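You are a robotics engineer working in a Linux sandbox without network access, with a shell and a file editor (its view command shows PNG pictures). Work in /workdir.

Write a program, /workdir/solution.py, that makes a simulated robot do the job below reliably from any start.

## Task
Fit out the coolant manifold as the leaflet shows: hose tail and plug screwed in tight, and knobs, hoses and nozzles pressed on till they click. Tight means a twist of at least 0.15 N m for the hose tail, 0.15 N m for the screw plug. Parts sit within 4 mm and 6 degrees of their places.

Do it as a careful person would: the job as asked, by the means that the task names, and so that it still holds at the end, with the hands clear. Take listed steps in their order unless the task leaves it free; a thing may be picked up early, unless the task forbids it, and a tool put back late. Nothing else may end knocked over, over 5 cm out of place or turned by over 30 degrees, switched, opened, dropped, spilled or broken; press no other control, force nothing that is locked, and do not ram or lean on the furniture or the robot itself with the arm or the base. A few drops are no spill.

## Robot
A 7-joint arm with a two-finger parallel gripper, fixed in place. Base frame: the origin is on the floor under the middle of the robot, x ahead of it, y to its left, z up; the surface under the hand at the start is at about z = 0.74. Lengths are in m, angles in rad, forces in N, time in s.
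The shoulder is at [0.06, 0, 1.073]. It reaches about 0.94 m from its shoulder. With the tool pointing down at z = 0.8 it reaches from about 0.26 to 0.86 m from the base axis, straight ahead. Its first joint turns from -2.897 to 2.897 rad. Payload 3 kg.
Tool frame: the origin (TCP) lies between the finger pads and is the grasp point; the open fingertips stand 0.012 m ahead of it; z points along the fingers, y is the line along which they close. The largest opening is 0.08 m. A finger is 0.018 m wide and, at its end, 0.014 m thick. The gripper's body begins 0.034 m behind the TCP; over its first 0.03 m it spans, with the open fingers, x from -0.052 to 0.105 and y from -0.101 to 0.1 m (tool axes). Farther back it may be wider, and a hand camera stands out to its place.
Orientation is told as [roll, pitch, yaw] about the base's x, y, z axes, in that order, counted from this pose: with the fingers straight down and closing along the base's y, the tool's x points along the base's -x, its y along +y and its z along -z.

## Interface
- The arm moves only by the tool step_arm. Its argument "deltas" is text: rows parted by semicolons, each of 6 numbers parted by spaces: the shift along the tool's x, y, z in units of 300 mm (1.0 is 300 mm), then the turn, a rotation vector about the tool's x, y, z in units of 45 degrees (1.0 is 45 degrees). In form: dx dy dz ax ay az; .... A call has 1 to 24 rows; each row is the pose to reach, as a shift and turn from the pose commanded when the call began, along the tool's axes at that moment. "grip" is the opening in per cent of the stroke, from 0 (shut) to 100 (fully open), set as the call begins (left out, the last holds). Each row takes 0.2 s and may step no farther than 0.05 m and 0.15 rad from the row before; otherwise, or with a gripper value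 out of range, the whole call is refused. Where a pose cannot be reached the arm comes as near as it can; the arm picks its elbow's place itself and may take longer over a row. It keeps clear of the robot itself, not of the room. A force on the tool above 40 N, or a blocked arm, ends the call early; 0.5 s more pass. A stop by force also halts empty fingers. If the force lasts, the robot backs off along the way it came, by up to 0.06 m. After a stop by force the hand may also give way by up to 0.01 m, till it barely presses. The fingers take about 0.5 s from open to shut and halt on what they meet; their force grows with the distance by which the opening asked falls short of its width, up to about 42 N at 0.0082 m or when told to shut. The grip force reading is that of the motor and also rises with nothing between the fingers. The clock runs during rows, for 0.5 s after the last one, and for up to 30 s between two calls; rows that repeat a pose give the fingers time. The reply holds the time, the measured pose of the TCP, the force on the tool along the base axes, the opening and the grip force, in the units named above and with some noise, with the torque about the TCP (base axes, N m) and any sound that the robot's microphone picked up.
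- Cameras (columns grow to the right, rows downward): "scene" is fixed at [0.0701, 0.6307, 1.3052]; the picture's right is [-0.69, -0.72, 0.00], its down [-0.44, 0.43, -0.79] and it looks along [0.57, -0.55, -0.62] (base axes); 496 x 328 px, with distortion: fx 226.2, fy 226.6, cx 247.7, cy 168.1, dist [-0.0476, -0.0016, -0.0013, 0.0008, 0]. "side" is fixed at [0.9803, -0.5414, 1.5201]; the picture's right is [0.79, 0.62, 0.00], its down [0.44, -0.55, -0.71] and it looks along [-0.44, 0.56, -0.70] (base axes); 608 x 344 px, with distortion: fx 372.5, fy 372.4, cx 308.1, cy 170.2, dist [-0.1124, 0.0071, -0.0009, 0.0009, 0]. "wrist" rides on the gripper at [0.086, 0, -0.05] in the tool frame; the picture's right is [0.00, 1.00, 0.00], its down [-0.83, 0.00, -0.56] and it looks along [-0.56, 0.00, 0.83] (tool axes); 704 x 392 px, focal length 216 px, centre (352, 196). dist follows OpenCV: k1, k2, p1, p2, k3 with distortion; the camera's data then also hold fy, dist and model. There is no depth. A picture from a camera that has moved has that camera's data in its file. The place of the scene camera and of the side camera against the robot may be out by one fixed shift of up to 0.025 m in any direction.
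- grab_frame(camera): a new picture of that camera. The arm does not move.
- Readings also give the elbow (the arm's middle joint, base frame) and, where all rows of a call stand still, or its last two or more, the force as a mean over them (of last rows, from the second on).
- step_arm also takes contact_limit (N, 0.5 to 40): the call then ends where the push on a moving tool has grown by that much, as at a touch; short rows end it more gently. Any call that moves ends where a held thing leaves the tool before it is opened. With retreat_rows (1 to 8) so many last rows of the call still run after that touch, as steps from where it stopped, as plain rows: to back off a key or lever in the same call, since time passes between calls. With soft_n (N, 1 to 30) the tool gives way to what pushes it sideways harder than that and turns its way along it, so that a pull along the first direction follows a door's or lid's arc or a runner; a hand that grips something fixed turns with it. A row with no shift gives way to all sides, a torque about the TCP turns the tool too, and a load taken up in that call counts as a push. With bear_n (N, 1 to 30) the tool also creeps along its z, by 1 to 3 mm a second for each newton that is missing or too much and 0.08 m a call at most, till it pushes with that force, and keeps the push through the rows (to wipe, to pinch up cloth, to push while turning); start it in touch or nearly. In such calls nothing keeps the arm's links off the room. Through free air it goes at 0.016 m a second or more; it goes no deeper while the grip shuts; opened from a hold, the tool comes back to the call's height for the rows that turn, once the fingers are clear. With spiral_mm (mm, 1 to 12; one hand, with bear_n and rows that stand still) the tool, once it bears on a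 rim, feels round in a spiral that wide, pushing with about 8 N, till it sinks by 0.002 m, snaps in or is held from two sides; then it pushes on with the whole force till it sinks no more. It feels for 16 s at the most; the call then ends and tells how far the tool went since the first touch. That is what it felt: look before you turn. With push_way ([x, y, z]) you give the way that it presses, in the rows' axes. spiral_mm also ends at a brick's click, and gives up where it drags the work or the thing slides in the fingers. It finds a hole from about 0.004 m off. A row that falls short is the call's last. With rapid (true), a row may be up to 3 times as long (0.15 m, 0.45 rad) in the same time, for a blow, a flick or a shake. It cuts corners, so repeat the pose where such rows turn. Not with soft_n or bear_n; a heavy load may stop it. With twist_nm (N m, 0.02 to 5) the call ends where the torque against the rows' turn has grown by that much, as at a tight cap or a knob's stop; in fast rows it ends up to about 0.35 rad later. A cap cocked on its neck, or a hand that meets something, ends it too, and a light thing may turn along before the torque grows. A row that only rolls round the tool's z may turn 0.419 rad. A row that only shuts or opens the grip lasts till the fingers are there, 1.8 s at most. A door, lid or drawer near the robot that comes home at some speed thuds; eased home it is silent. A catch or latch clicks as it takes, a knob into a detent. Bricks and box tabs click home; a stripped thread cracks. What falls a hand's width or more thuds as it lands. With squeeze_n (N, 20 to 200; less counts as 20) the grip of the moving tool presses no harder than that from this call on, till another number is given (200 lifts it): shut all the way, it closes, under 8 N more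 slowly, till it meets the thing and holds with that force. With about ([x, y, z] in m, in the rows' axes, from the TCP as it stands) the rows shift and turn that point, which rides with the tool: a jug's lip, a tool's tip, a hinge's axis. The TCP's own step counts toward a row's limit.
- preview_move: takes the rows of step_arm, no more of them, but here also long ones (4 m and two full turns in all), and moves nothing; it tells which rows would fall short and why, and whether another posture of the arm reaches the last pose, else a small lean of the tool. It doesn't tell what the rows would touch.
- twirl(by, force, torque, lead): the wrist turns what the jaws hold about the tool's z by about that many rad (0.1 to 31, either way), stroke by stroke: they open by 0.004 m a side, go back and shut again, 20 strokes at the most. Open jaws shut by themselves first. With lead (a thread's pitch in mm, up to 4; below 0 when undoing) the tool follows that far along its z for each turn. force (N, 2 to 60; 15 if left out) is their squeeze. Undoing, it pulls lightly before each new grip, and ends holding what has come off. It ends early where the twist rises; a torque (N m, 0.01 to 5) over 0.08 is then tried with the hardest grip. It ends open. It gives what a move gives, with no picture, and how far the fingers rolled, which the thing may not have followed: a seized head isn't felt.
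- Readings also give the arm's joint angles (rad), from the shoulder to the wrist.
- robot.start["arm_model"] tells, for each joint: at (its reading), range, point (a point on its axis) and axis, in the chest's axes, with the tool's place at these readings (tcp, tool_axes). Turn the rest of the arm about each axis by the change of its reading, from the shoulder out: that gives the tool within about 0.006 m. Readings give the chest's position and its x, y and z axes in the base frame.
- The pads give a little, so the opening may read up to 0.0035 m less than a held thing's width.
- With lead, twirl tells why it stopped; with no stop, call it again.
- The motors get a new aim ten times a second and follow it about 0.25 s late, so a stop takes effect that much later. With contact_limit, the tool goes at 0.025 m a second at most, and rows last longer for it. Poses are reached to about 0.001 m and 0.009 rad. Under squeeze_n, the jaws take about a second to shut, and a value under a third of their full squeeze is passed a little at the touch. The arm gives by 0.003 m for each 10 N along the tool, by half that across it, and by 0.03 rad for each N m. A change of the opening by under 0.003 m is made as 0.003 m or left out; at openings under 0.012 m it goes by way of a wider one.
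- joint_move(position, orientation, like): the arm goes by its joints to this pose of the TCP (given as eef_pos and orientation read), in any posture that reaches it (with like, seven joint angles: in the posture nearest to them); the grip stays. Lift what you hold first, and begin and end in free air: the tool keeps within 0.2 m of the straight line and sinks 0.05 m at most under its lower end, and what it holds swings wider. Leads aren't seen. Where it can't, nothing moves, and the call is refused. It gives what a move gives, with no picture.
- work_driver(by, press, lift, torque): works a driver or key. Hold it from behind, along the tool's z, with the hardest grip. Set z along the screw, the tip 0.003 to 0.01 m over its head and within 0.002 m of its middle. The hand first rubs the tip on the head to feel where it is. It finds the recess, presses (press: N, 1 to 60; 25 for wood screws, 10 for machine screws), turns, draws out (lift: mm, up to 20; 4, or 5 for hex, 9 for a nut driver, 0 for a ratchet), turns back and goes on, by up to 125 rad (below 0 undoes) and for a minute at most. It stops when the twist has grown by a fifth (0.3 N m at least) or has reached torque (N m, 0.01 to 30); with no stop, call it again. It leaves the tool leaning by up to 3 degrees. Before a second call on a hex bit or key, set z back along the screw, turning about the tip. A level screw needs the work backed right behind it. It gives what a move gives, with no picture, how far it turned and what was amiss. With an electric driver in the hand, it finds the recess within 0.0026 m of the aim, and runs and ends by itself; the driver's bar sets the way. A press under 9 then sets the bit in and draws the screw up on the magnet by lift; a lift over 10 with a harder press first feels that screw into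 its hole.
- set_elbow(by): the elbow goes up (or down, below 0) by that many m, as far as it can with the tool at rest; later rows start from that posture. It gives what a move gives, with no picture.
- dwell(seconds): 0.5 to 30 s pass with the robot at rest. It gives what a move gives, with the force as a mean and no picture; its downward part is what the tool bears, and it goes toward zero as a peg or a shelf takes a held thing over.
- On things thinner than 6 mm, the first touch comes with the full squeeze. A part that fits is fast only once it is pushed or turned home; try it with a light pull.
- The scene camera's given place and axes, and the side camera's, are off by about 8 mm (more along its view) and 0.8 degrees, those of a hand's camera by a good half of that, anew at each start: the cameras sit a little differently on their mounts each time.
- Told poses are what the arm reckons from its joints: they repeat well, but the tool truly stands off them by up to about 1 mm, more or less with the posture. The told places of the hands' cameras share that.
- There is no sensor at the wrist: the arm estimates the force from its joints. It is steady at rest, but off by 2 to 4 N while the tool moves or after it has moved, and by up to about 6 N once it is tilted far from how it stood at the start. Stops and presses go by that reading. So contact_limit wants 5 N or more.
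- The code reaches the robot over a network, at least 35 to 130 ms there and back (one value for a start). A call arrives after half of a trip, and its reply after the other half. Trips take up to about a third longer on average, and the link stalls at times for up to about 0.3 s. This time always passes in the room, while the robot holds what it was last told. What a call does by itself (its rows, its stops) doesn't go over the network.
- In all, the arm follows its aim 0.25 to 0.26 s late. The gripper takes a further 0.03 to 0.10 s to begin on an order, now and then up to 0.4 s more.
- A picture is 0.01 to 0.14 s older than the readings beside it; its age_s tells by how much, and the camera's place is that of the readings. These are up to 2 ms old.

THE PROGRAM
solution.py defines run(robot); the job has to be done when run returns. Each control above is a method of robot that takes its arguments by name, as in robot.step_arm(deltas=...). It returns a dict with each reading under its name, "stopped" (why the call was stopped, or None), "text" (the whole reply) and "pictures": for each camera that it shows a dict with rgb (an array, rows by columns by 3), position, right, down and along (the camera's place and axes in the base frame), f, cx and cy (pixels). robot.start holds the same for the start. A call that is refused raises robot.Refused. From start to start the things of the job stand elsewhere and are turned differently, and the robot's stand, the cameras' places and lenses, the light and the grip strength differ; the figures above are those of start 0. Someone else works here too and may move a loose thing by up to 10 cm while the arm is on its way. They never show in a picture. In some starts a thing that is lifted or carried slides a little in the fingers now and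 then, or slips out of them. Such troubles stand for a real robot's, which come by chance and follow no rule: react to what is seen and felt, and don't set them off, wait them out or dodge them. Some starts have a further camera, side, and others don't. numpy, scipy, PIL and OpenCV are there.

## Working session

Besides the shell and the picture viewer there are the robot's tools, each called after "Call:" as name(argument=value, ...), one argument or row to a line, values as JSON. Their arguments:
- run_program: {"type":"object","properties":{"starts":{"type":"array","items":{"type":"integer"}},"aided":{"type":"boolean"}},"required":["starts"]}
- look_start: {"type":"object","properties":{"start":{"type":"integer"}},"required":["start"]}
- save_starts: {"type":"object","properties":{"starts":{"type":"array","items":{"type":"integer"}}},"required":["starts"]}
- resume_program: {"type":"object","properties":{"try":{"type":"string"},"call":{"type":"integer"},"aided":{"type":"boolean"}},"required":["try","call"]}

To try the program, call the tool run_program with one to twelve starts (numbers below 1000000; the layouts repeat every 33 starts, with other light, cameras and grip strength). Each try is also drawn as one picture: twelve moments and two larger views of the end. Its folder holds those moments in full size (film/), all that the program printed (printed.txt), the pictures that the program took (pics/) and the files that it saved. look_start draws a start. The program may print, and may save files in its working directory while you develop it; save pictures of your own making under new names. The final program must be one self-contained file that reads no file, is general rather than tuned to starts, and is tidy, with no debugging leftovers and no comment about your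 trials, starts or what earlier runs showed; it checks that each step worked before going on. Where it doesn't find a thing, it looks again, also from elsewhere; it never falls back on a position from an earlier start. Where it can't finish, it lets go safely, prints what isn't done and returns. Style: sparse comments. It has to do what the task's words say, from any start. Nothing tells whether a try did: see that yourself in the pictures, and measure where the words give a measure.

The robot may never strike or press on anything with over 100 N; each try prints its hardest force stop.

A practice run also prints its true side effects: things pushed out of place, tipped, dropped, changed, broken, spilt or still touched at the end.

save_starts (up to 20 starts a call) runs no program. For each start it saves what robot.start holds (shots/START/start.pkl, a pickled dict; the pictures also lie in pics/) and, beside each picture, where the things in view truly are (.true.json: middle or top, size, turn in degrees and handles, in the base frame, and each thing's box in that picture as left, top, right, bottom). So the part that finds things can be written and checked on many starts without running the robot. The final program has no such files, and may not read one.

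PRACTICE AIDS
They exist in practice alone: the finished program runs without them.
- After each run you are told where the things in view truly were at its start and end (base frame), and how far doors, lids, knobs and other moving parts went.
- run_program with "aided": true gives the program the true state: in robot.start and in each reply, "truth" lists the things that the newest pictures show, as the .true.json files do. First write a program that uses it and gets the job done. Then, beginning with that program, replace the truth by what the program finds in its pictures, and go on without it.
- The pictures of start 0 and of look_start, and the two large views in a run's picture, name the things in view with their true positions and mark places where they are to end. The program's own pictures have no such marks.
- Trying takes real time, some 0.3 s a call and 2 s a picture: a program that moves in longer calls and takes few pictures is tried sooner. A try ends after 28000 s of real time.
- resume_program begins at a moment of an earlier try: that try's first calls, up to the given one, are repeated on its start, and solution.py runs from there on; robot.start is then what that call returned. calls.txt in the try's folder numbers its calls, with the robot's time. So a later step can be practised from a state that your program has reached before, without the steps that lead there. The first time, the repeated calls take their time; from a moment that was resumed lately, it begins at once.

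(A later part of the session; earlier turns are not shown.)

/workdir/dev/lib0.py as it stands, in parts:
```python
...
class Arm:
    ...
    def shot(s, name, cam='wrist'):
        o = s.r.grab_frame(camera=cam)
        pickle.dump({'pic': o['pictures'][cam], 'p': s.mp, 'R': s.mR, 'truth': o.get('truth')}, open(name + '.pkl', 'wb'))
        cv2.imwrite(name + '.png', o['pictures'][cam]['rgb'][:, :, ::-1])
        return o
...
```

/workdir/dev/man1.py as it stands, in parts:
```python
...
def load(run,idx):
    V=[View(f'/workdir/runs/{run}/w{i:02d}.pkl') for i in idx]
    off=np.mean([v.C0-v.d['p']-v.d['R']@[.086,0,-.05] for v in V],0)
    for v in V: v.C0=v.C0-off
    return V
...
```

View /workdir/dev/a.png

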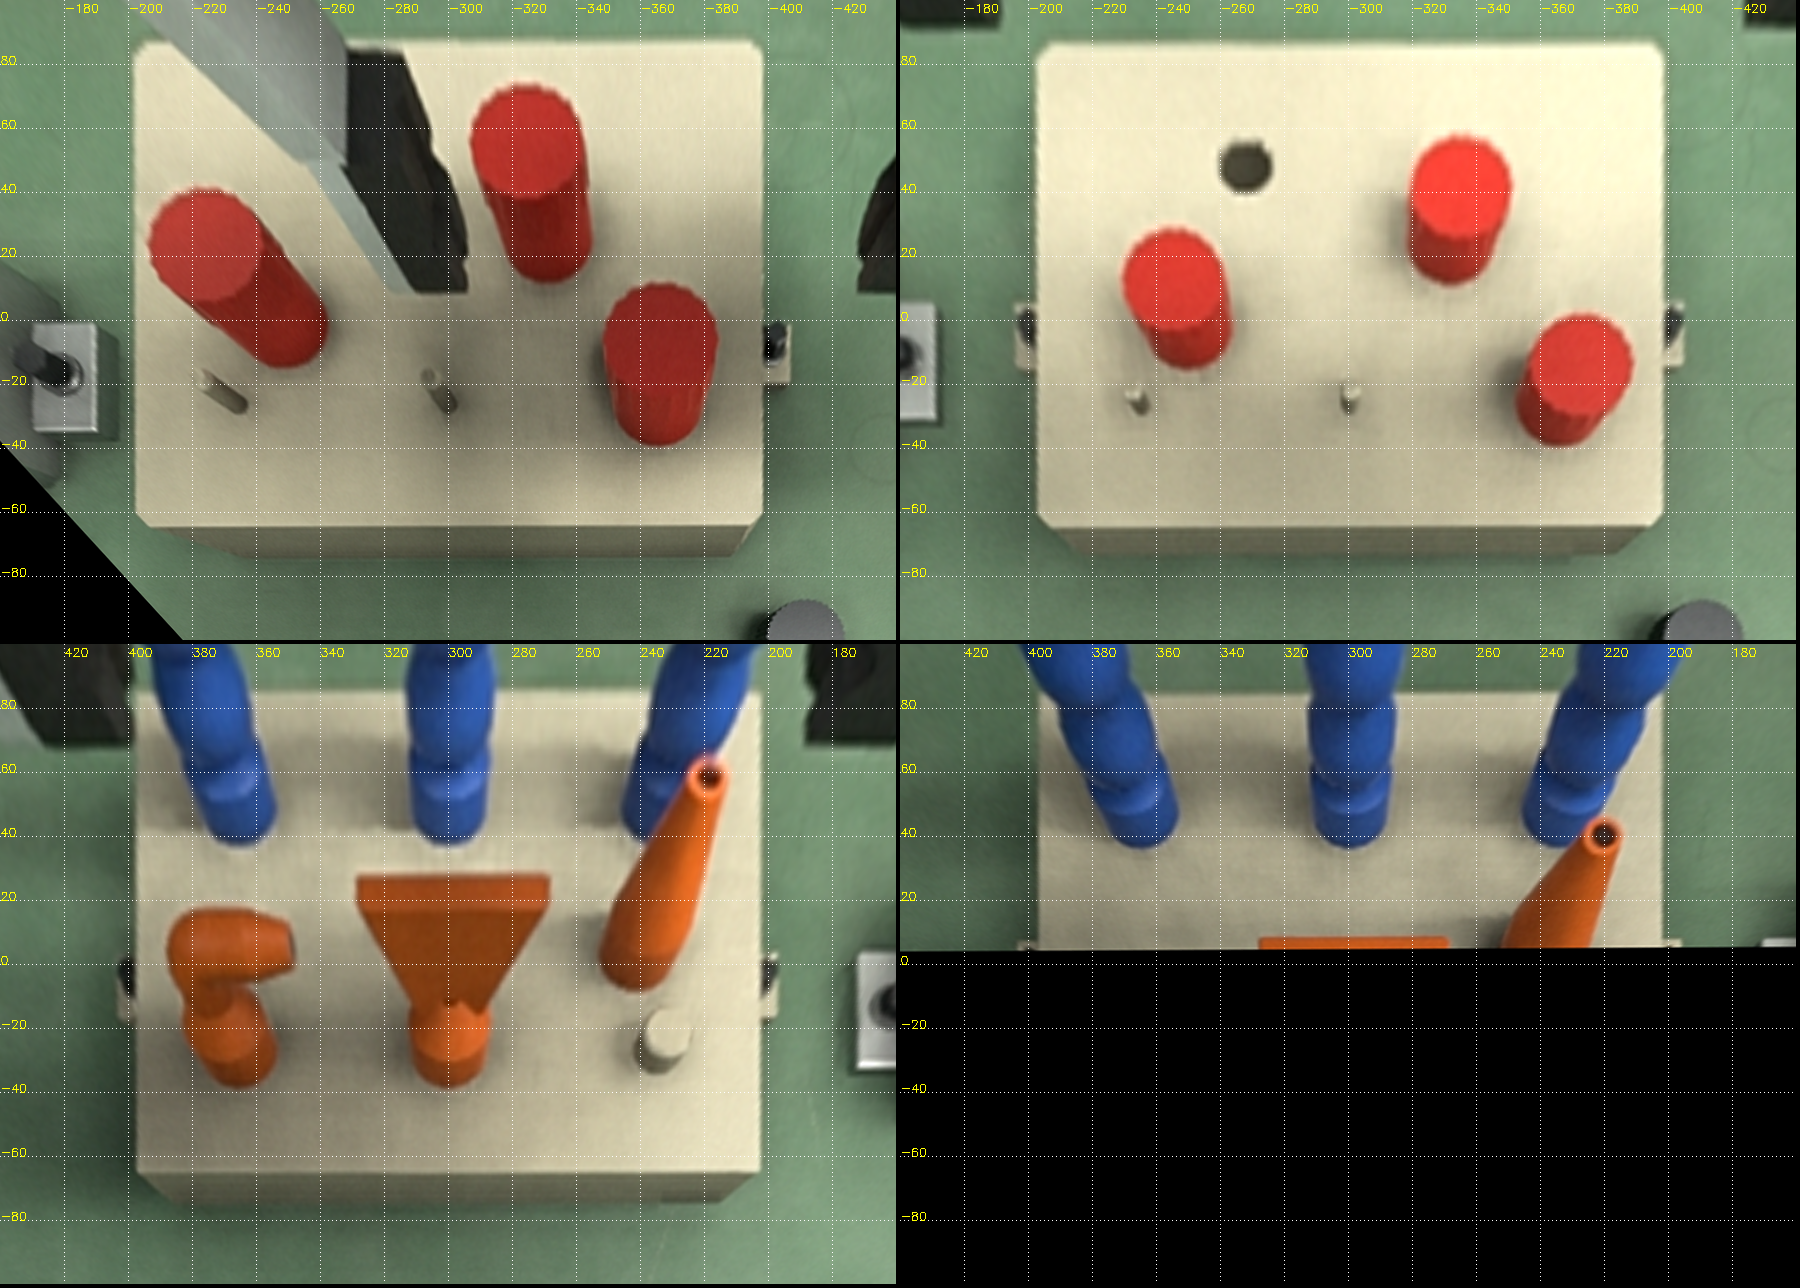

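```bash
mkdir -p /workdir/src; cd /workdir/src
cat > a_geom.py <<'E'
"""Fits out the coolant manifold: hose tail, plug, three knobs, three hoses, three nozzles.

Poses are 4x4 matrices in the base frame, in metres; drawings of things are in millimetres.
The manifold's frame lies on its top, with x toward the balls and y toward the IN hole.
"""
from functools import lru_cache
from itertools import combinations, product

import cv2
import numpy as np
from scipy.spatial import ConvexHull, cKDTree
from scipy.spatial.transform import Rotation

MM = 1e-3
DEG = np.pi / 180
X, Y, Z = np.eye(3)
DOWN = np.diag([-1., 1., -1.])


class Trouble(Exception):
    """A step did not work."""


# ---------------------------------------------------------------- geometry

def turn(vector):
    return Rotation.from_rotvec(vector).as_matrix()


def turn_of(R):
    return Rotation.from_matrix(R).as_rotvec()


def pose(p=(0, 0, 0), R=np.eye(3)):
    T = np.eye(4)
    T[:3, :3], T[:3, 3] = R, p
    return T


def inv(T):
    return np.linalg.inv(T)


def apply(T, points):
    return points @ np.swapaxes(T[..., :3, :3], -1, -2) + T[..., None, :3, 3]


def shifted(T, by):
    T = T.copy()
    T[..., :3, 3] += by
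    return T


def norm(v):
    return np.linalg.norm(v, axis=-1)


def tilt_of(T):
    return np.arccos(np.clip(T[2, 2], -1, 1))


def heading(v):
    return np.arctan2(v[1], v[0])


def wrap(angle):
    return (angle + np.pi) % (2 * np.pi) - np.pi


def swing(a, b):
    """The shortest turn from unit vector a to b, as a rotation vector."""
    axis = np.cross(a, b)
    return axis / (norm(axis) + 1e-12) * np.arctan2(norm(axis), a @ b)


def facing(yaw, pitch=0.):
    """Hand orientation; a positive pitch lifts the camera."""
    return turn(Z * yaw) @ turn(Y * pitch) @ DOWN


class Boxes:
    """Oriented boxes, each given as (frame, low corner, high corner)."""

    def __init__(self, items):
        signs = np.array(list(product((-1, 1), repeat=3)))
        self.half = np.array([np.subtract(high, low) for _, low, high in items]) * MM / 2
        frames = np.array([T @ pose(np.add(low, high) * MM / 2) for T, low, high in items])
        self.basis = np.hstack(frames[:, :3, :3])
        self.offset = np.einsum('bi,bij->bj', frames[:, :3, 3], frames[:, :3, :3]).ravel()
        self.corners = apply(frames, signs * self.half[:, None])

    def local(self, points):
        return (points @ self.basis - self.offset).reshape(*points.shape[:-1], len(self.half), 3)

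    def distance(self, points):
        d = np.abs(self.local(points)) - self.half
        return (norm(np.maximum(d, 0)) + np.minimum(d.max(-1), 0)).min(-1)

    def hide(self, eye, points):
        start = self.local(eye)
        ray = self.local(points) - start + 1e-12
        a, b = (-self.half - start) / ray, (self.half - start) / ray
        near, far = np.minimum(a, b).max(-1), np.maximum(a, b).min(-1)
        return ((near < far) & (far > 0) & (near < 1 - 4 * MM / norm(points - eye)[:, None])).any(-1)

    def edges(self, step):
        pairs = [(i, i | bit) for i in range(8) for bit in (1, 2, 4) if not i & bit]
        return np.concatenate([np.linspace(c[i], c[j], 2 + int(norm(c[i] - c[j]) / step))
                               for c in self.corners for i, j in pairs])


CAMERA = pose((.086, 0, -.05), np.array([[0, 1, 0], [-.8272, 0, -.562], [-.562, 0, .8272]]).T)
SHOULDER = np.array([.06, 0, 1.073])


@lru_cache(None)
def hand_boxes(gap_mm, in_view=False):
    """The hand in the tool frame; in_view keeps only what its camera can see."""
    here, g = pose(), gap_mm / 2
    items = [(here, (-32, -101, -100), (32, 101, -34))]
    for side in (here, pose(R=turn(Z * np.pi))):
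        items += [(side, (-9, g, -8), (9, g + 14.5, 12.5)), (side, (-10, g, -20), (10, g + 21, -8)),
                  (side, (-11, g, -36), (11, g + 27, -20))]
    if not in_view:
        items += [(here, (-53, -27, -100), (0, 27, -42)), (here, (0, -30, -110), (115, 30, -62)),
                  (CAMERA, (-22, -10, -28), (22, 16, -3)), (here, (-58, -58, -180), (58, 58, -100)),
                  (here, (-80, -80, -290), (80, 80, -170))]
    return Boxes(items)


def hand(gap, in_view=False):
    return hand_boxes(int(round(gap / MM)), in_view)
E
cat > b_shapes.py <<'E'


# ---------------------------------------------------------------- the things

def lathe(*profile, sides=32, at=(0, 0)):
    """Corners of a convex body from (radius, height) pairs."""
    a = np.arange(sides) * 2 * np.pi / sides
    return MM * np.concatenate([np.c_[at[0] + r * np.cos(a), at[1] + r * np.sin(a), np.full(sides, z)]
                                for r, z in profile])


def ball(centre, top, at=(0, 0), radius=8.4):
    angles = np.linspace(-.6, np.arcsin((top - centre) / radius), 7)
    return lathe(*[(radius * np.cos(a), centre + radius * np.sin(a)) for a in angles], at=at)


def skin_of(pieces):
    """Points a few millimetres apart on convex pieces."""
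    points = []
    for corners in pieces:
        faces = corners[ConvexHull(corners).simplices]
        points.append(np.linspace(faces, np.roll(faces, 1, 1), 9)[[0, 4, 2, 6, 1, 3, 5, 7]].reshape(-1, 3))
    points = np.concatenate(points)
    return points[np.unique(np.round(points / (5 * MM)), axis=0, return_index=True)[1]]


class Shape:
    """A kind of part, drawn upright on its foot as convex pieces.

    hold: height of the TCP and width of the grip when it is fitted; entry: how far it sinks onto
    its seat; zones: (from, to, width) of the stretches that can be gripped; lying: tilt at rest
    on its side; repeat: the turn after which it looks the same, 0 if round.
    """

    def __init__(self, name, colour, pieces, hold, entry, zones, lying=90, repeat=0, screw=False):
        self.name, self.colour, self.pieces, self.screw = name, colour, pieces, screw
        self.hold, self.width = np.multiply(hold, MM)
        self.entry, self.zones = entry * MM, np.multiply(zones, MM)
        self.lying, self.repeat = lying * DEG, repeat * DEG
        corners = np.concatenate(pieces)
        self.hull = corners[ConvexHull(corners).vertices]
        self.height = corners[:, 2].max()
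        self.middle = (corners.min(0) + corners.max(0)) / 2
        self.skin = skin_of(pieces)
        self.keyed = repeat >= 180


def hose(name, beads):
    length = 32 + 20 * beads
    bead = ((10.2, -1), (11.7, 2), (11.8, 5), (11.9, 8), (11, 11), (10.3, 15), (8, 19))
    pieces = [lathe((11.6, 0), (11.6, 12.4), (8.9, 18))]
    pieces += [lathe(*[(r, z + 20 * k) for r, z in bead]) for k in range(1, beads + 1)]
    pieces.append(ball(length - 6.6, length))
    zones = [(20 * k, 20 * k + 11, 23.8) for k in {beads, beads - 1}]
    return Shape(name, 'blue', pieces, (length - 24, 23.8), 12, zones)


def spout():
    a = np.arange(20) * np.pi / 10

    def ring(bend, on, radius=6.85):
        along, out = np.array([0, -np.sin(bend), np.cos(bend)]), np.array([0, np.cos(bend), np.sin(bend)])
        centre = np.array([0, -8.2, 27.8]) + 8.2 * out + on * along
        return MM * (centre + radius * (np.outer(np.cos(a), out) + np.outer(np.sin(a), X)))

    rings = [ring(0, -9)] + [ring(bend, 0) for bend in np.linspace(0, np.pi / 2, 4)]
    tip = np.vstack([rings[-1], ring(np.pi / 2, 8.5), ring(np.pi / 2, 17.9, 4.3)])
    return [np.vstack(pair) for pair in zip(rings, rings[1:])] + [tip]


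def fan():
    return MM * np.array([(3.3 * i, width * j, z) for i in (-1, 1) for j in (-1, 1)
                          for width, z in ((7.1, 14), (21.4, 49.5))])


TAIL = Shape('hose tail', 'brass',
             [lathe((6.8, 0), (8, 2), (8, 6)), lathe((14.4, 6), (14.4, 17.7), sides=6),
              lathe((6, 17.7), (6, 40), (5.2, 46))],
             (20.5, 28.8), 6, [(6, 17.7, 28.8), (20, 45, 12)], lying=102, repeat=60, screw=True)
PLUG = Shape('plug', 'black', [lathe((5, 0), (6, 2), (6, 6)), lathe((12.9, 6), (12.9, 18))],
             (20.5, 25.8), 6, [(6, 18, 25.8)], screw=True)
KNOB = Shape('knob', 'red', [lathe((13.6, 0), (13.6, 18)), lathe((14.5, 11), (14.5, 18))],
             (15, 29), 10, [(0, 18, 29)])
SHORT, MEDIUM, LONG = hose('short hose', 2), hose('medium hose', 4), hose('long hose', 6)
ROUND = Shape('round nozzle', 'orange', [lathe((11.7, 0), (11.7, 12.3), (4.4, 45))],
              (15, 23.4), 12, [(0, 14, 23.4)])
FLAT = Shape('flat nozzle', 'orange', [lathe((11.8, 0), (11.8, 12.4), (5, 24)), fan()],
             (38, 6.6), 12, [(0, 13, 23.6), (27, 49, 6.6)], repeat=180)
BENT = Shape('bent nozzle', 'orange', [lathe((11.8, 0), (11.8, 12.3), (6.85, 22))] + spout(),
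             (15, 23.6), 12, [(0, 13, 23.6)], repeat=360)

ROWS = (55.1, 0, -55.1)
ROW_OFF = 20.5
HOLE_OFF = 112
BALLS = [piece for y in ROWS for piece in (lathe((14.3, 0), (14.3, 7.6), sides=6, at=(ROW_OFF, y)),
                                           ball(13.4, 19.9, (ROW_OFF, y)))]
STEMS = [piece for y in ROWS for piece in (lathe((9.8, 0), (9.8, 7.7), sides=6, at=(-ROW_OFF, y)),
                                           lathe((4, 7.7), (4, 17), (2.8, 18.2), at=(-ROW_OFF, y)))]
HOLES = [lathe((8.1, -.4), at=(0, HOLE_OFF)), lathe((6.5, -.4), at=(0, -HOLE_OFF))]
TOP = [MM * np.array([(i * x, j * y, 0) for i in (-1, 1) for j in (-1, 1) for x, y in ((38, 131), (34, 135.3))])]
FITTINGS = skin_of(BALLS + STEMS)
PEGS = np.concatenate([lathe((r, -2), sides=8, at=(-26.5, side * y)) for side, r in ((1, 7.5), (-1, 3))
                       for y in (235, 300, 365)] + [lathe((7.5, -2), sides=8, at=(47.5, y)) for y in (235, 300, 365)])

TABLE = -32
BLOCKS = [((-38, -135, TABLE), (38, 135, 0)), ((-65, 202, TABLE), (87, 398, -8)),
          ((-65, -398, TABLE), (87, -202, -8))]
TABS = [((-17, -160, TABLE), (17, 160, -20)), ((-3, 180, TABLE), (25, 420, -22)),
        ((-3, -420, TABLE), (25, -180, -22))]
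BACK_WALL = ((360, -900, TABLE), (400, 900, 900))
LEAFLET = ((0, -210, 0), (60, 210, 282))
LEAFLET_LEAN = 20 * DEG

# What goes where, in the leaflet's order: (shape, foot of the seated part, the hose it sits on).
STEPS = ([(TAIL, (0, HOLE_OFF, -6), None), (PLUG, (0, -HOLE_OFF, -6), None)]
         + [(KNOB, (-ROW_OFF, y, 8), None) for y in ROWS]
         + [(shape, (ROW_OFF, y, 8), None) for shape, y in zip((SHORT, MEDIUM, LONG), ROWS)]
         + [(shape, (ROW_OFF, y, under.height / MM - 4), under)
            for shape, under, y in zip((ROUND, FLAT, BENT), (SHORT, MEDIUM, LONG), ROWS)])
E
cat > c_sight.py <<'E'


# ---------------------------------------------------------------- pictures

TABLE_GREEN = np.array([80, 103, 85], np.float32)


def ramp(x, low, high):
    return np.clip((x - low) / (high - low), 0, 1).astype(np.float32)


def colour_map(image, name):
    r, g, b = cv2.split(cv2.GaussianBlur(image, (0, 0), .6))
    redness, warmth = (r - g) / (r + 12), (r - b) / (r + 12)
    if name == 'red':
        return ramp(redness, .25, .5) * ramp((g - b) / (r + 12), .2, .13)
    if name == 'orange':
        return ramp(redness, .18, .38) * ramp((g - b) / (r + 12), .09, .15)
    if name == 'brass':
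        return ramp(warmth, .24, .44) * ramp(redness, .42, .3)
    if name == 'blue':
        return ramp((b - g) / (b + 12), .18, .38)
    if name == 'white':
        return ramp(np.minimum(r, b), 110, 140) * ramp((g - r) / (g + 3), .16, .1)
    greenness = (g - r) / (g + 20)
    return np.maximum(ramp(g, 42, 24), ramp(greenness, .13, .07) * ramp(g, 125, 70) * ramp(warmth, .2, .1))


class Eye:
    """The wrist camera: its place on the hand and its colour balance."""

    def __init__(self, start):
        picture = start['pictures']['wrist']
        tool = pose(start['eef_pos'], np.array(start['arm_model']['tool_axes']).T)
        self.told = tool[:3, :3].T @ self.axes(picture)
        self.mount = pose(CAMERA[:3, 3], self.told)
        pixels = picture['rgb'][:240].reshape(-1, 3).astype(np.float32)
        green = pixels[(pixels[:, 1] > 1.1 * pixels[:, 0]) & (pixels[:, 1] > .98 * pixels[:, 2]) & (pixels[:, 1] > 55)]
        self.gain = TABLE_GREEN / np.median(green, 0) if len(green) > 2000 else np.ones(3, np.float32)

    @staticmethod
    def axes(picture):
        return Rotation.from_matrix(np.c_[picture['right'], picture['down'], picture['along']]).as_matrix()


class View:
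    """A picture of the wrist camera."""

    def __init__(self, eye, picture, position, gap):
        self.eye, self.gap = eye, gap
        self.tool = pose(position, eye.axes(picture) @ eye.told.T)
        self.image = picture['rgb'].astype(np.float32) * eye.gain
        self.size = np.array(self.image.shape[1::-1])
        self.f, self.centre = picture['f'], np.array([picture['cx'], picture['cy']]) - .5
        self.maps = {}

    @property
    def camera(self):
        return self.tool @ self.eye.mount

    def colour(self, name):
        if name not in self.maps:
            self.maps[name] = colour_map(self.image, name)
        return self.maps[name]

    def project(self, points):
        camera = self.camera
        q = (points - camera[:3, 3]) @ camera[:3, :3]
        return q[..., :2] / np.maximum(q[..., 2:], 1e-3) * self.f + self.centre

    def on_level(self, pixels, z):
        camera = self.camera
        rays = np.c_[(pixels - self.centre) / self.f, np.ones(len(pixels))] @ camera[:3, :3].T
        return camera[:3, 3] + rays * (z - camera[2, 3]) / np.minimum(rays[:, 2:], -1e-3)

    def sees(self, points, solids=None):
        pixels = self.project(points)
        seen = ((pixels > 4) & (pixels < self.size - 5)).all(1)
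        seen[seen] = ~hand(self.gap, True).hide(self.eye.mount[:3, 3], apply(inv(self.tool), points[seen]))
        if solids is not None:
            seen[seen] = ~solids.hide(self.camera[:3, 3], points[seen])
        return seen

    def sample(self, name, points):
        x, y = np.moveaxis(np.clip(self.project(points) + .5, 0, self.size - 1).astype(int), -1, 0)
        return self.colour(name)[y, x]

    def blobs(self, name, z):
        _, _, stats, centres = cv2.connectedComponentsWithStats((self.colour(name) > .5).astype(np.uint8))
        return self.on_level(centres[1:][stats[1:, 4] >= 8], z)

    def outline(self, pieces, count):
        """Points on the silhouette of the first count pieces, with their normals in the picture."""
        hulls = []
        for corners in pieces:
            pixels = self.project(corners)
            order = cv2.convexHull(pixels.astype(np.float32), returnPoints=False)[:, 0]
            a, side = pixels[order], np.roll(pixels[order], -1, 0) - pixels[order]
            length = norm(side) + 1e-9
            normal = np.c_[side[:, 1], -side[:, 0]] / length[:, None]
            if np.abs(a).max() < 3000 and length.sum() > 4:
                hulls.append((corners[order], a, length, normal, (a * normal).sum(1), len(hulls) < count))
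        points, normals = [np.zeros((0, 3))], [np.zeros((0, 2))]
        for corners, a, length, normal, _, wanted in hulls:
            if not wanted:
                break
            ends = np.cumsum(length)
            along = np.arange(.75, ends[-1], 1.5)
            i = np.searchsorted(ends, along)
            point = corners[i] + (np.roll(corners, -1, 0) - corners)[i] * (1 - (ends[i] - along) / length[i])[:, None]
            pixel, keep = self.project(point), np.ones(len(i), bool)
            for _, b, _, planes, levels, _ in hulls:
                if b is not a and (b.min(0) < a.max(0) + 3).all() and (a.min(0) < b.max(0) + 3).all():
                    keep &= (pixel @ planes.T - levels).max(1) > -.01
                    keep &= ((pixel + 1.5 * normal[i]) @ planes.T - levels).max(1) > .7
            points.append(point[keep])
            normals.append(normal[i][keep])
        return np.concatenate(points), np.concatenate(normals)

    def edges(self, pixels, normals, reach, colour):
        """How far along each normal the colour ends, and how clearly."""
        steps = np.arange(-reach - 3, reach + 3.01, .5)
        lines = pixels[:, None] + steps[:, None] * normals[:, None]
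        across = .6 * np.c_[-normals[:, 1], normals[:, 0]][:, None]

        def profile(image):
            return sum(cv2.remap(image, (lines + k * across).astype(np.float32), None, cv2.INTER_LINEAR,
                                 borderMode=cv2.BORDER_REPLICATE) for k in (-1, 0, 1)) / 3

        rgb = profile(self.image)
        strength = norm(rgb[:, 4:] - rgb[:, :-4])[:, 4:-4]
        if colour:
            inside = profile(self.colour(colour))
            strength = 10 * np.sqrt(strength) * np.maximum(inside[:, 2:-10] - inside[:, 10:-2], 0)
        rows, best = np.arange(len(pixels)), strength.argmax(1)
        change = rgb[rows, best + 9] - rgb[rows, best + 3]
        change /= norm(change)[:, None] + 1e-6
        slope = np.maximum(((rgb[:, 2:] - rgb[:, :-2]) * change[:, None]).sum(2), 0) ** 2
        offset = steps[best + 6]
        for _ in range(4):
            weight = slope * np.exp(-.5 * ((steps[1:-1] - offset[:, None]) / 1.3) ** 2) + 1e-12
            offset = (weight * steps[1:-1]).sum(1) / weight.sum(1)
        return offset, strength[rows, best] > 15

    def measure(self, groups, T, reach, solids):
        """Outline points, their pixels per metre of motion, and where the picture's edges lie."""
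        found = []
        for colour, pieces, covers in groups:
            points, normals = self.outline([apply(T, corners) for corners in pieces + covers], len(pieces))
            seen = self.sees(points, solids)
            if seen.any():
                points, normals = points[seen], normals[seen]
                found.append((points, normals) + self.edges(self.project(points), normals, reach, colour))
        if not found:
            return np.zeros((0, 3)), np.zeros((0, 3)), np.zeros(0), np.zeros(0, bool)
        points, normals, offset, clear = map(np.concatenate, zip(*found))
        camera = self.camera
        q = (points - camera[:3, 3]) @ camera[:3, :3]
        gain = np.c_[normals, -(normals * q[:, :2]).sum(1) / q[:, 2]] * self.f / q[:, 2:]
        return points, gain @ camera[:3, :3].T, offset, clear

    def cover(self, shape, T):
        """Area of the shape's silhouette that has its colour, less the area that has not."""
        pixels = [self.project(apply(T, corners)) for corners in shape.pieces]
        low = np.clip(np.concatenate(pixels).min(0), 0, self.size - 1).astype(int)
        high = np.clip(np.concatenate(pixels).max(0), 0, self.size - 1).astype(int) + 1
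        mask = np.zeros((high - low)[::-1], np.uint8)
        for corners in pixels:
            cv2.fillConvexPoly(mask, cv2.convexHull(np.round(np.clip(corners - low, -999, 999)).astype(np.int32)), 1)
        inside = self.colour(shape.colour)[low[1]:high[1], low[0]:high[0]][mask > 0]
        return (2 * inside - 1).sum() * (norm(T[:3, 3] - self.camera[:3, 3]) / self.f) ** 2


def fit(groups, T, views, reaches, spread, solids=None, axes=np.eye(3), pivot=np.zeros(3), eye=None):
    """Moves T (and the camera's mount, if eye is given) till the outlines lie on the pictures' edges.

    spread: how far T may be expected to shift along and turn about each of the axes.
    """
    stiffness = np.diag(4 / np.square(list(spread) + ([.01] * 3 + [.01] * 3 if eye else [])))
    moved = np.zeros(len(stiffness))
    for reach in reaches:
        centre = apply(T, pivot)[0]
        rows, offsets = [], []
        for view in views:
            points, gain, offset, clear = view.measure(groups, T, reach, solids)
            row = [gain @ axes, np.cross(points - centre, gain) @ axes]
            if eye:
                camera = view.camera
                row += [-gain @ camera[:3, :3], -np.cross(points - camera[:3, 3], gain) @ camera[:3, :3]]
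            rows.append(np.hstack(row)[clear])
            offsets.append(offset[clear])
        J, offset = np.concatenate(rows), np.concatenate(offsets)
        step = np.zeros(len(moved))
        for scale in max(.4, reach / 4) * np.array([3, 2, 1.4, 1, 1, 1]):
            weighted = J.T / (1 + ((J @ step - offset) / scale) ** 2) ** 2
            step = np.linalg.solve(weighted @ J + stiffness, weighted @ offset - stiffness @ moved)
        moved += step
        R = turn(axes @ step[3:6])
        T = pose(centre + axes @ step[:3] - R @ centre, R) @ T
        if eye:
            eye.mount = eye.mount @ pose(step[6:9], turn(step[9:]))
    return T


def agreement(groups, T, views, solids=None):
    """Per view: the number of outline points that lie on an edge, and the number in sight."""
    measured = [view.measure(groups, T, 2, solids) for view in views]
    return np.array([((clear & (np.abs(offset) < 1.1)).sum(), len(clear)) for _, _, offset, clear in measured])


def share(counts):
    hits, total = np.reshape(counts, (-1, 2)).sum(0)
    return hits / max(total, 25)


def group(shape):
    return [(shape.colour, shape.pieces, [])]


FITTING_GROUPS = [('orange', BALLS, STEMS), ('brass', STEMS, BALLS)]
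MANIFOLD_GROUPS = FITTING_GROUPS + [(None, HOLES, BALLS + STEMS), (None, TOP, BALLS + STEMS)]


def spot_manifold(view, table):
    """A row of three orange balls beside a row of three brass stems."""
    level = table - TABLE * MM
    balls, stems = view.blobs('orange', level + .009), view.blobs('brass', level + .008)
    best, least = None, .012
    if len(balls) < 3 or len(stems) < 2:
        return None
    for a, b in combinations(balls, 2):
        if abs(norm(a - b) - 2 * ROWS[0] * MM) < .016:
            for y in ((a - b) / norm(a - b), (b - a) / norm(a - b)):
                x = np.cross(y, Z)
                T = pose((a + b) / 2 - ROW_OFF * MM * x - .009 * Z, np.c_[x, y, Z])
                wanted = apply(T, MM * np.array([(-ROW_OFF, row, 8) for row in ROWS]))
                error = np.sort(norm(wanted[:, None] - stems).min(1))[1] + norm(balls - (a + b) / 2).min()
                if error < least and x @ T[:3, 3] > 0:
                    best, least = T, error
    return best


def spot_leaflet(views, manifold, guess=None):
    """The middle of the leaflet's foot, with x pointing behind it, and how well it shows."""
    slope = np.array([np.sin(LEAFLET_LEAN), 0, np.cos(LEAFLET_LEAN)])
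    rim = np.r_[np.outer(np.linspace(-.2, .2, 21), Y),
                [side * .21 * Y + up * slope for side in (-1, 1) for up in np.linspace(.01, .13, 7)]]
    outward = np.r_[[-X] * 21, [-Y] * 7, [Y] * 7]
    inward = np.r_[[slope] * 21, [Y] * 7, [-Y] * 7]
    centre = np.array([.21, 0, 0]) if guess is None else guess
    span, step = np.array([.16, .26, 32 * DEG]), np.array([.01, .02, 4 * DEG])
    for margin in (.012, .006, .003):
        grid = np.stack(np.meshgrid(*[np.arange(-a, a + b / 2, b) for a, b in zip(span, step)]), -1).reshape(-1, 3)
        grid += centre
        frames = np.tile(pose(), (len(grid), 1, 1))
        frames[:, :3, :3], frames[:, :3, 3] = turn(np.outer(grid[:, 2], Z)), np.c_[grid[:, :2], grid[:, 0] * 0 + TABLE * MM]
        inside, outside = (apply(manifold @ frames, rim + margin * way) for way in (inward, outward))
        score = sum(np.clip(view.sample('white', inside) - view.sample('white', outside), -.3, 1).mean(1)
                    for view in views) / len(views)
        centre, span, step = grid[score.argmax()], step * 1.5, step / 3
    return manifold @ frames[score.argmax()], score.max()
E
cd /workdir; cat > dev/core.py <<'E'
import glob, pickle, json, sys, time
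_ns={}
exec(compile(''.join(open(f).read() for f in sorted(glob.glob('/workdir/src/[a-y]_*.py'))),'/workdir/dev/_all.py','exec'),globals())
open('/workdir/dev/_all.py','w').write(''.join(open(f).read() for f in sorted(glob.glob('/workdir/src/[a-y]_*.py'))))
np.set_printoptions(suppress=True,precision=4,linewidth=200)
def true_frame(s):
    T={}
    for f in glob.glob(f'/workdir/shots/{s}/pics/*.true.json'):
        for t in json.load(open(f))['things']: T[t['name']]=t
    f=T['flat nozzle']; R=turn(Z*np.radians(f['yaw']+90)); c=np.array(f['centre'])+R@[.0265,-.3,0]; c[2]=.772
    return pose(c,R)
def sheet(ims,out,W=1800):
    rows=[];cur=[];w=0
    for im in ims:
        if w+im.shape[1]>W and cur: rows.append(cur);cur=[];w=0
        cur.append(im); w+=im.shape[1]+4
    rows.append(cur); W=max(sum(i.shape[1]+4 for i in r) for r in rows)
    M=np.zeros((sum(max(i.shape[0] for i in r)+4 for r in rows),W,3),np.uint8); y=0
    for r in rows:
        x=0
        for i in r: M[y:y+i.shape[0],x:x+i.shape[1]]=i; x+=i.shape[1]+4
        y+=max(i.shape[0] for i in r)+4
    cv2.imwrite(out,M)
def draw(v,groups,T,sc=3,pad=14,solids=None,gamma=.75,label=''):
    P,g,off,clear=v.measure(groups,T,2,solids)
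    if len(P)==0: return np.zeros((10,10,3),np.uint8)
    pts=v.project(P); lo=np.maximum(pts.min(0).astype(int)-pad,0); hi=pts.max(0).astype(int)+pad
    im=(255*np.clip(v.image/255,0,1)**gamma)[lo[1]:hi[1],lo[0]:hi[0],::-1].astype(np.uint8)
    im=cv2.resize(im,None,fx=sc,fy=sc,interpolation=cv2.INTER_CUBIC)
    for p,o,c in zip(pts,off,clear):
        q=((p-lo+.5)*sc-.5).round().astype(int)
        im[max(q[1]-1,0):q[1]+1,max(q[0]-1,0):q[0]+1]=(0,255,0) if c and abs(o)<1.1 else (255,0,255)
    im=im[::-1,::-1].copy(); cv2.putText(im,label,(2,12),0,.4,(0,255,255)); return im
E
cat > /tmp/t.py <<'E'
import sys; sys.path.insert(0,'/workdir/dev')
from core import *
print([len(s.skin) for s in (TAIL,PLUG,KNOB,SHORT,LONG,ROUND,FLAT,BENT)],len(FITTINGS))
for s in range(20):
    d=pickle.load(open(f'/workdir/shots/{s}/start.pkl','rb')); eye=Eye(d); v=View(eye,d['pictures']['wrist'],d['eef_pos'],.08)
    M=true_frame(s); T=spot_manifold(v,.74); t=time.time()
    L,sc=spot_leaflet([v],M); L=inv(M)@L
    print(s,None if T is None else ((inv(M)@T)[:3,3]*1000,turn_of((inv(M)@T)[:3,:3])[2]/DEG), 'leaf',L[:2,3],round(heading(L[:3,0])/DEG,1),round(sc,2),round(time.time()-t,2), turn_of(eye.told@CAMERA[:3,:3].T)/DEG)
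E
python3 /tmp/t.py
```

```text
[153, 131, 159, 285, 593, 141, 174, 168] 502
0 (array([-3.9452, -2.6998,  0.    ]), np.float64(-0.5948256656255679)) leaf [ 0.18   -0.0022] 3.1 0.65 0.14 [0.0325 0.0122 0.0785]
1 (array([ 3.3163, -7.8908,  0.    ]), np.float64(0.331659565279224)) leaf [0.1956 0.0044] -11.1 0.78 0.12 [-0.0763 -0.0539 -0.0236]
2 (array([-3.7946,  1.4414,  0.    ]), np.float64(-0.14527770800750495)) leaf [0.1711 0.0978] -12.0 0.81 0.11 [ 0.0268 -0.048  -0.0764]
3 (array([-3.0157, -8.1287,  0.    ]), np.float64(0.21903553497376696)) leaf [0.1189 0.0244] -8.9 0.77 0.12 [ 0.0936 -0.0137 -0.1374]
4 (array([-3.7087,  0.1165,  0.    ]), np.float64(1.243803576732594)) leaf [0.14   0.1222] -5.8 0.58 0.11 [-0.02   -0.008   0.0412]
5 (array([-2.8247, -2.9263,  0.    ]), np.float64(0.09707662045376676)) leaf [ 0.1689 -0.1156] 1.3 0.74 0.11 [-0.0097  0.0333 -0.0078]
6 (array([-3.946 ,  0.3312,  0.    ]), np.float64(0.1418918099875234)) leaf [0.1589 0.0911] -9.8 0.46 0.11 [ 0.0631 -0.0378  0.1044]
7 (array([-7.941 ,  5.6484,  0.    ]), np.float64(0.5902355942041313)) leaf [ 0.1933 -0.0733] -8.9 0.59 0.11 [-0.0172  0.0175  0.0509]
8 (array([-6.5436,  6.4709,  0.    ]), np.float64(-0.8050776037657649)) leaf [ 0.1456 -0.0489] -4.9 0.56 0.11 [-0.0338 -0.0537 -0.0161]
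9 (array([-5.8253,  5.9752,  0.    ]), np.float64(-0.13070895447319592)) leaf [ 0.1878 -0.0067] -17.8 0.56 0.12 [-0.0274 -0.0467  0.0731]
10 (array([-12.3107,  -4.5416,   0.    ]), np.float64(-0.7213358367858161)) leaf [0.3111 0.0089] -10.7 0.4 0.11 [-0.0896  0.0139  0.1023]
11 (array([-3.9884, -0.3193, -0.    ]), np.float64(-0.15204547712211536)) leaf [0.1989 0.0333] -10.2 0.65 0.11 [-0.0565 -0.0147  0.0811]
12 (array([-2.2074,  0.7919,  0.    ]), np.float64(0.3533954783725598)) leaf [ 0.1833 -0.1311] 0.9 0.82 0.11 [ 0.0664  0.0288 -0.0522]
13 (array([-4.0831, -7.0734,  0.    ]), np.float64(0.08948664968514261)) leaf [ 0.1156 -0.1378] 15.1 0.54 0.11 [ 0.0856 -0.0067 -0.0382]
14 (array([ 0.8154, -1.6925,  0.    ]), np.float64(-0.11781137283336557)) leaf [ 0.1244 -0.0178] -6.7 0.8 0.11 [ 0.0452  0.0117 -0.0518]
15 (array([-11.8122,  -4.5474,  -0.    ]), np.float64(-0.29325729737233197)) leaf [ 0.1078 -0.0244] 8.4 0.66 0.11 [-0.036  -0.0654  0.0339]
16 (array([-5.1476,  4.9048,  0.    ]), np.float64(1.9954866173666368)) leaf [0.1422 0.0778] -1.8 0.58 0.11 [ 0.0055 -0.0172  0.0338]
17 (array([-13.9085,  10.0626,   0.    ]), np.float64(-0.6018650351799626)) leaf [ 0.1544 -0.0222] -1.3 0.57 0.11 [-0.0277 -0.0296 -0.0187]
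18 (array([2.0901, 3.75  , 0.    ]), np.float64(0.29343239709665697)) leaf [ 0.1144 -0.1089] 0.4 0.72 0.11 [-0.0721 -0.0032  0.0329]
19 (array([-1.5121,  4.8634,  0.    ]), np.float64(-0.02306815145085561)) leaf [0.1989 0.0867] 7.6 0.51 0.11 [-0.058   0.0003 -0.0048]
```

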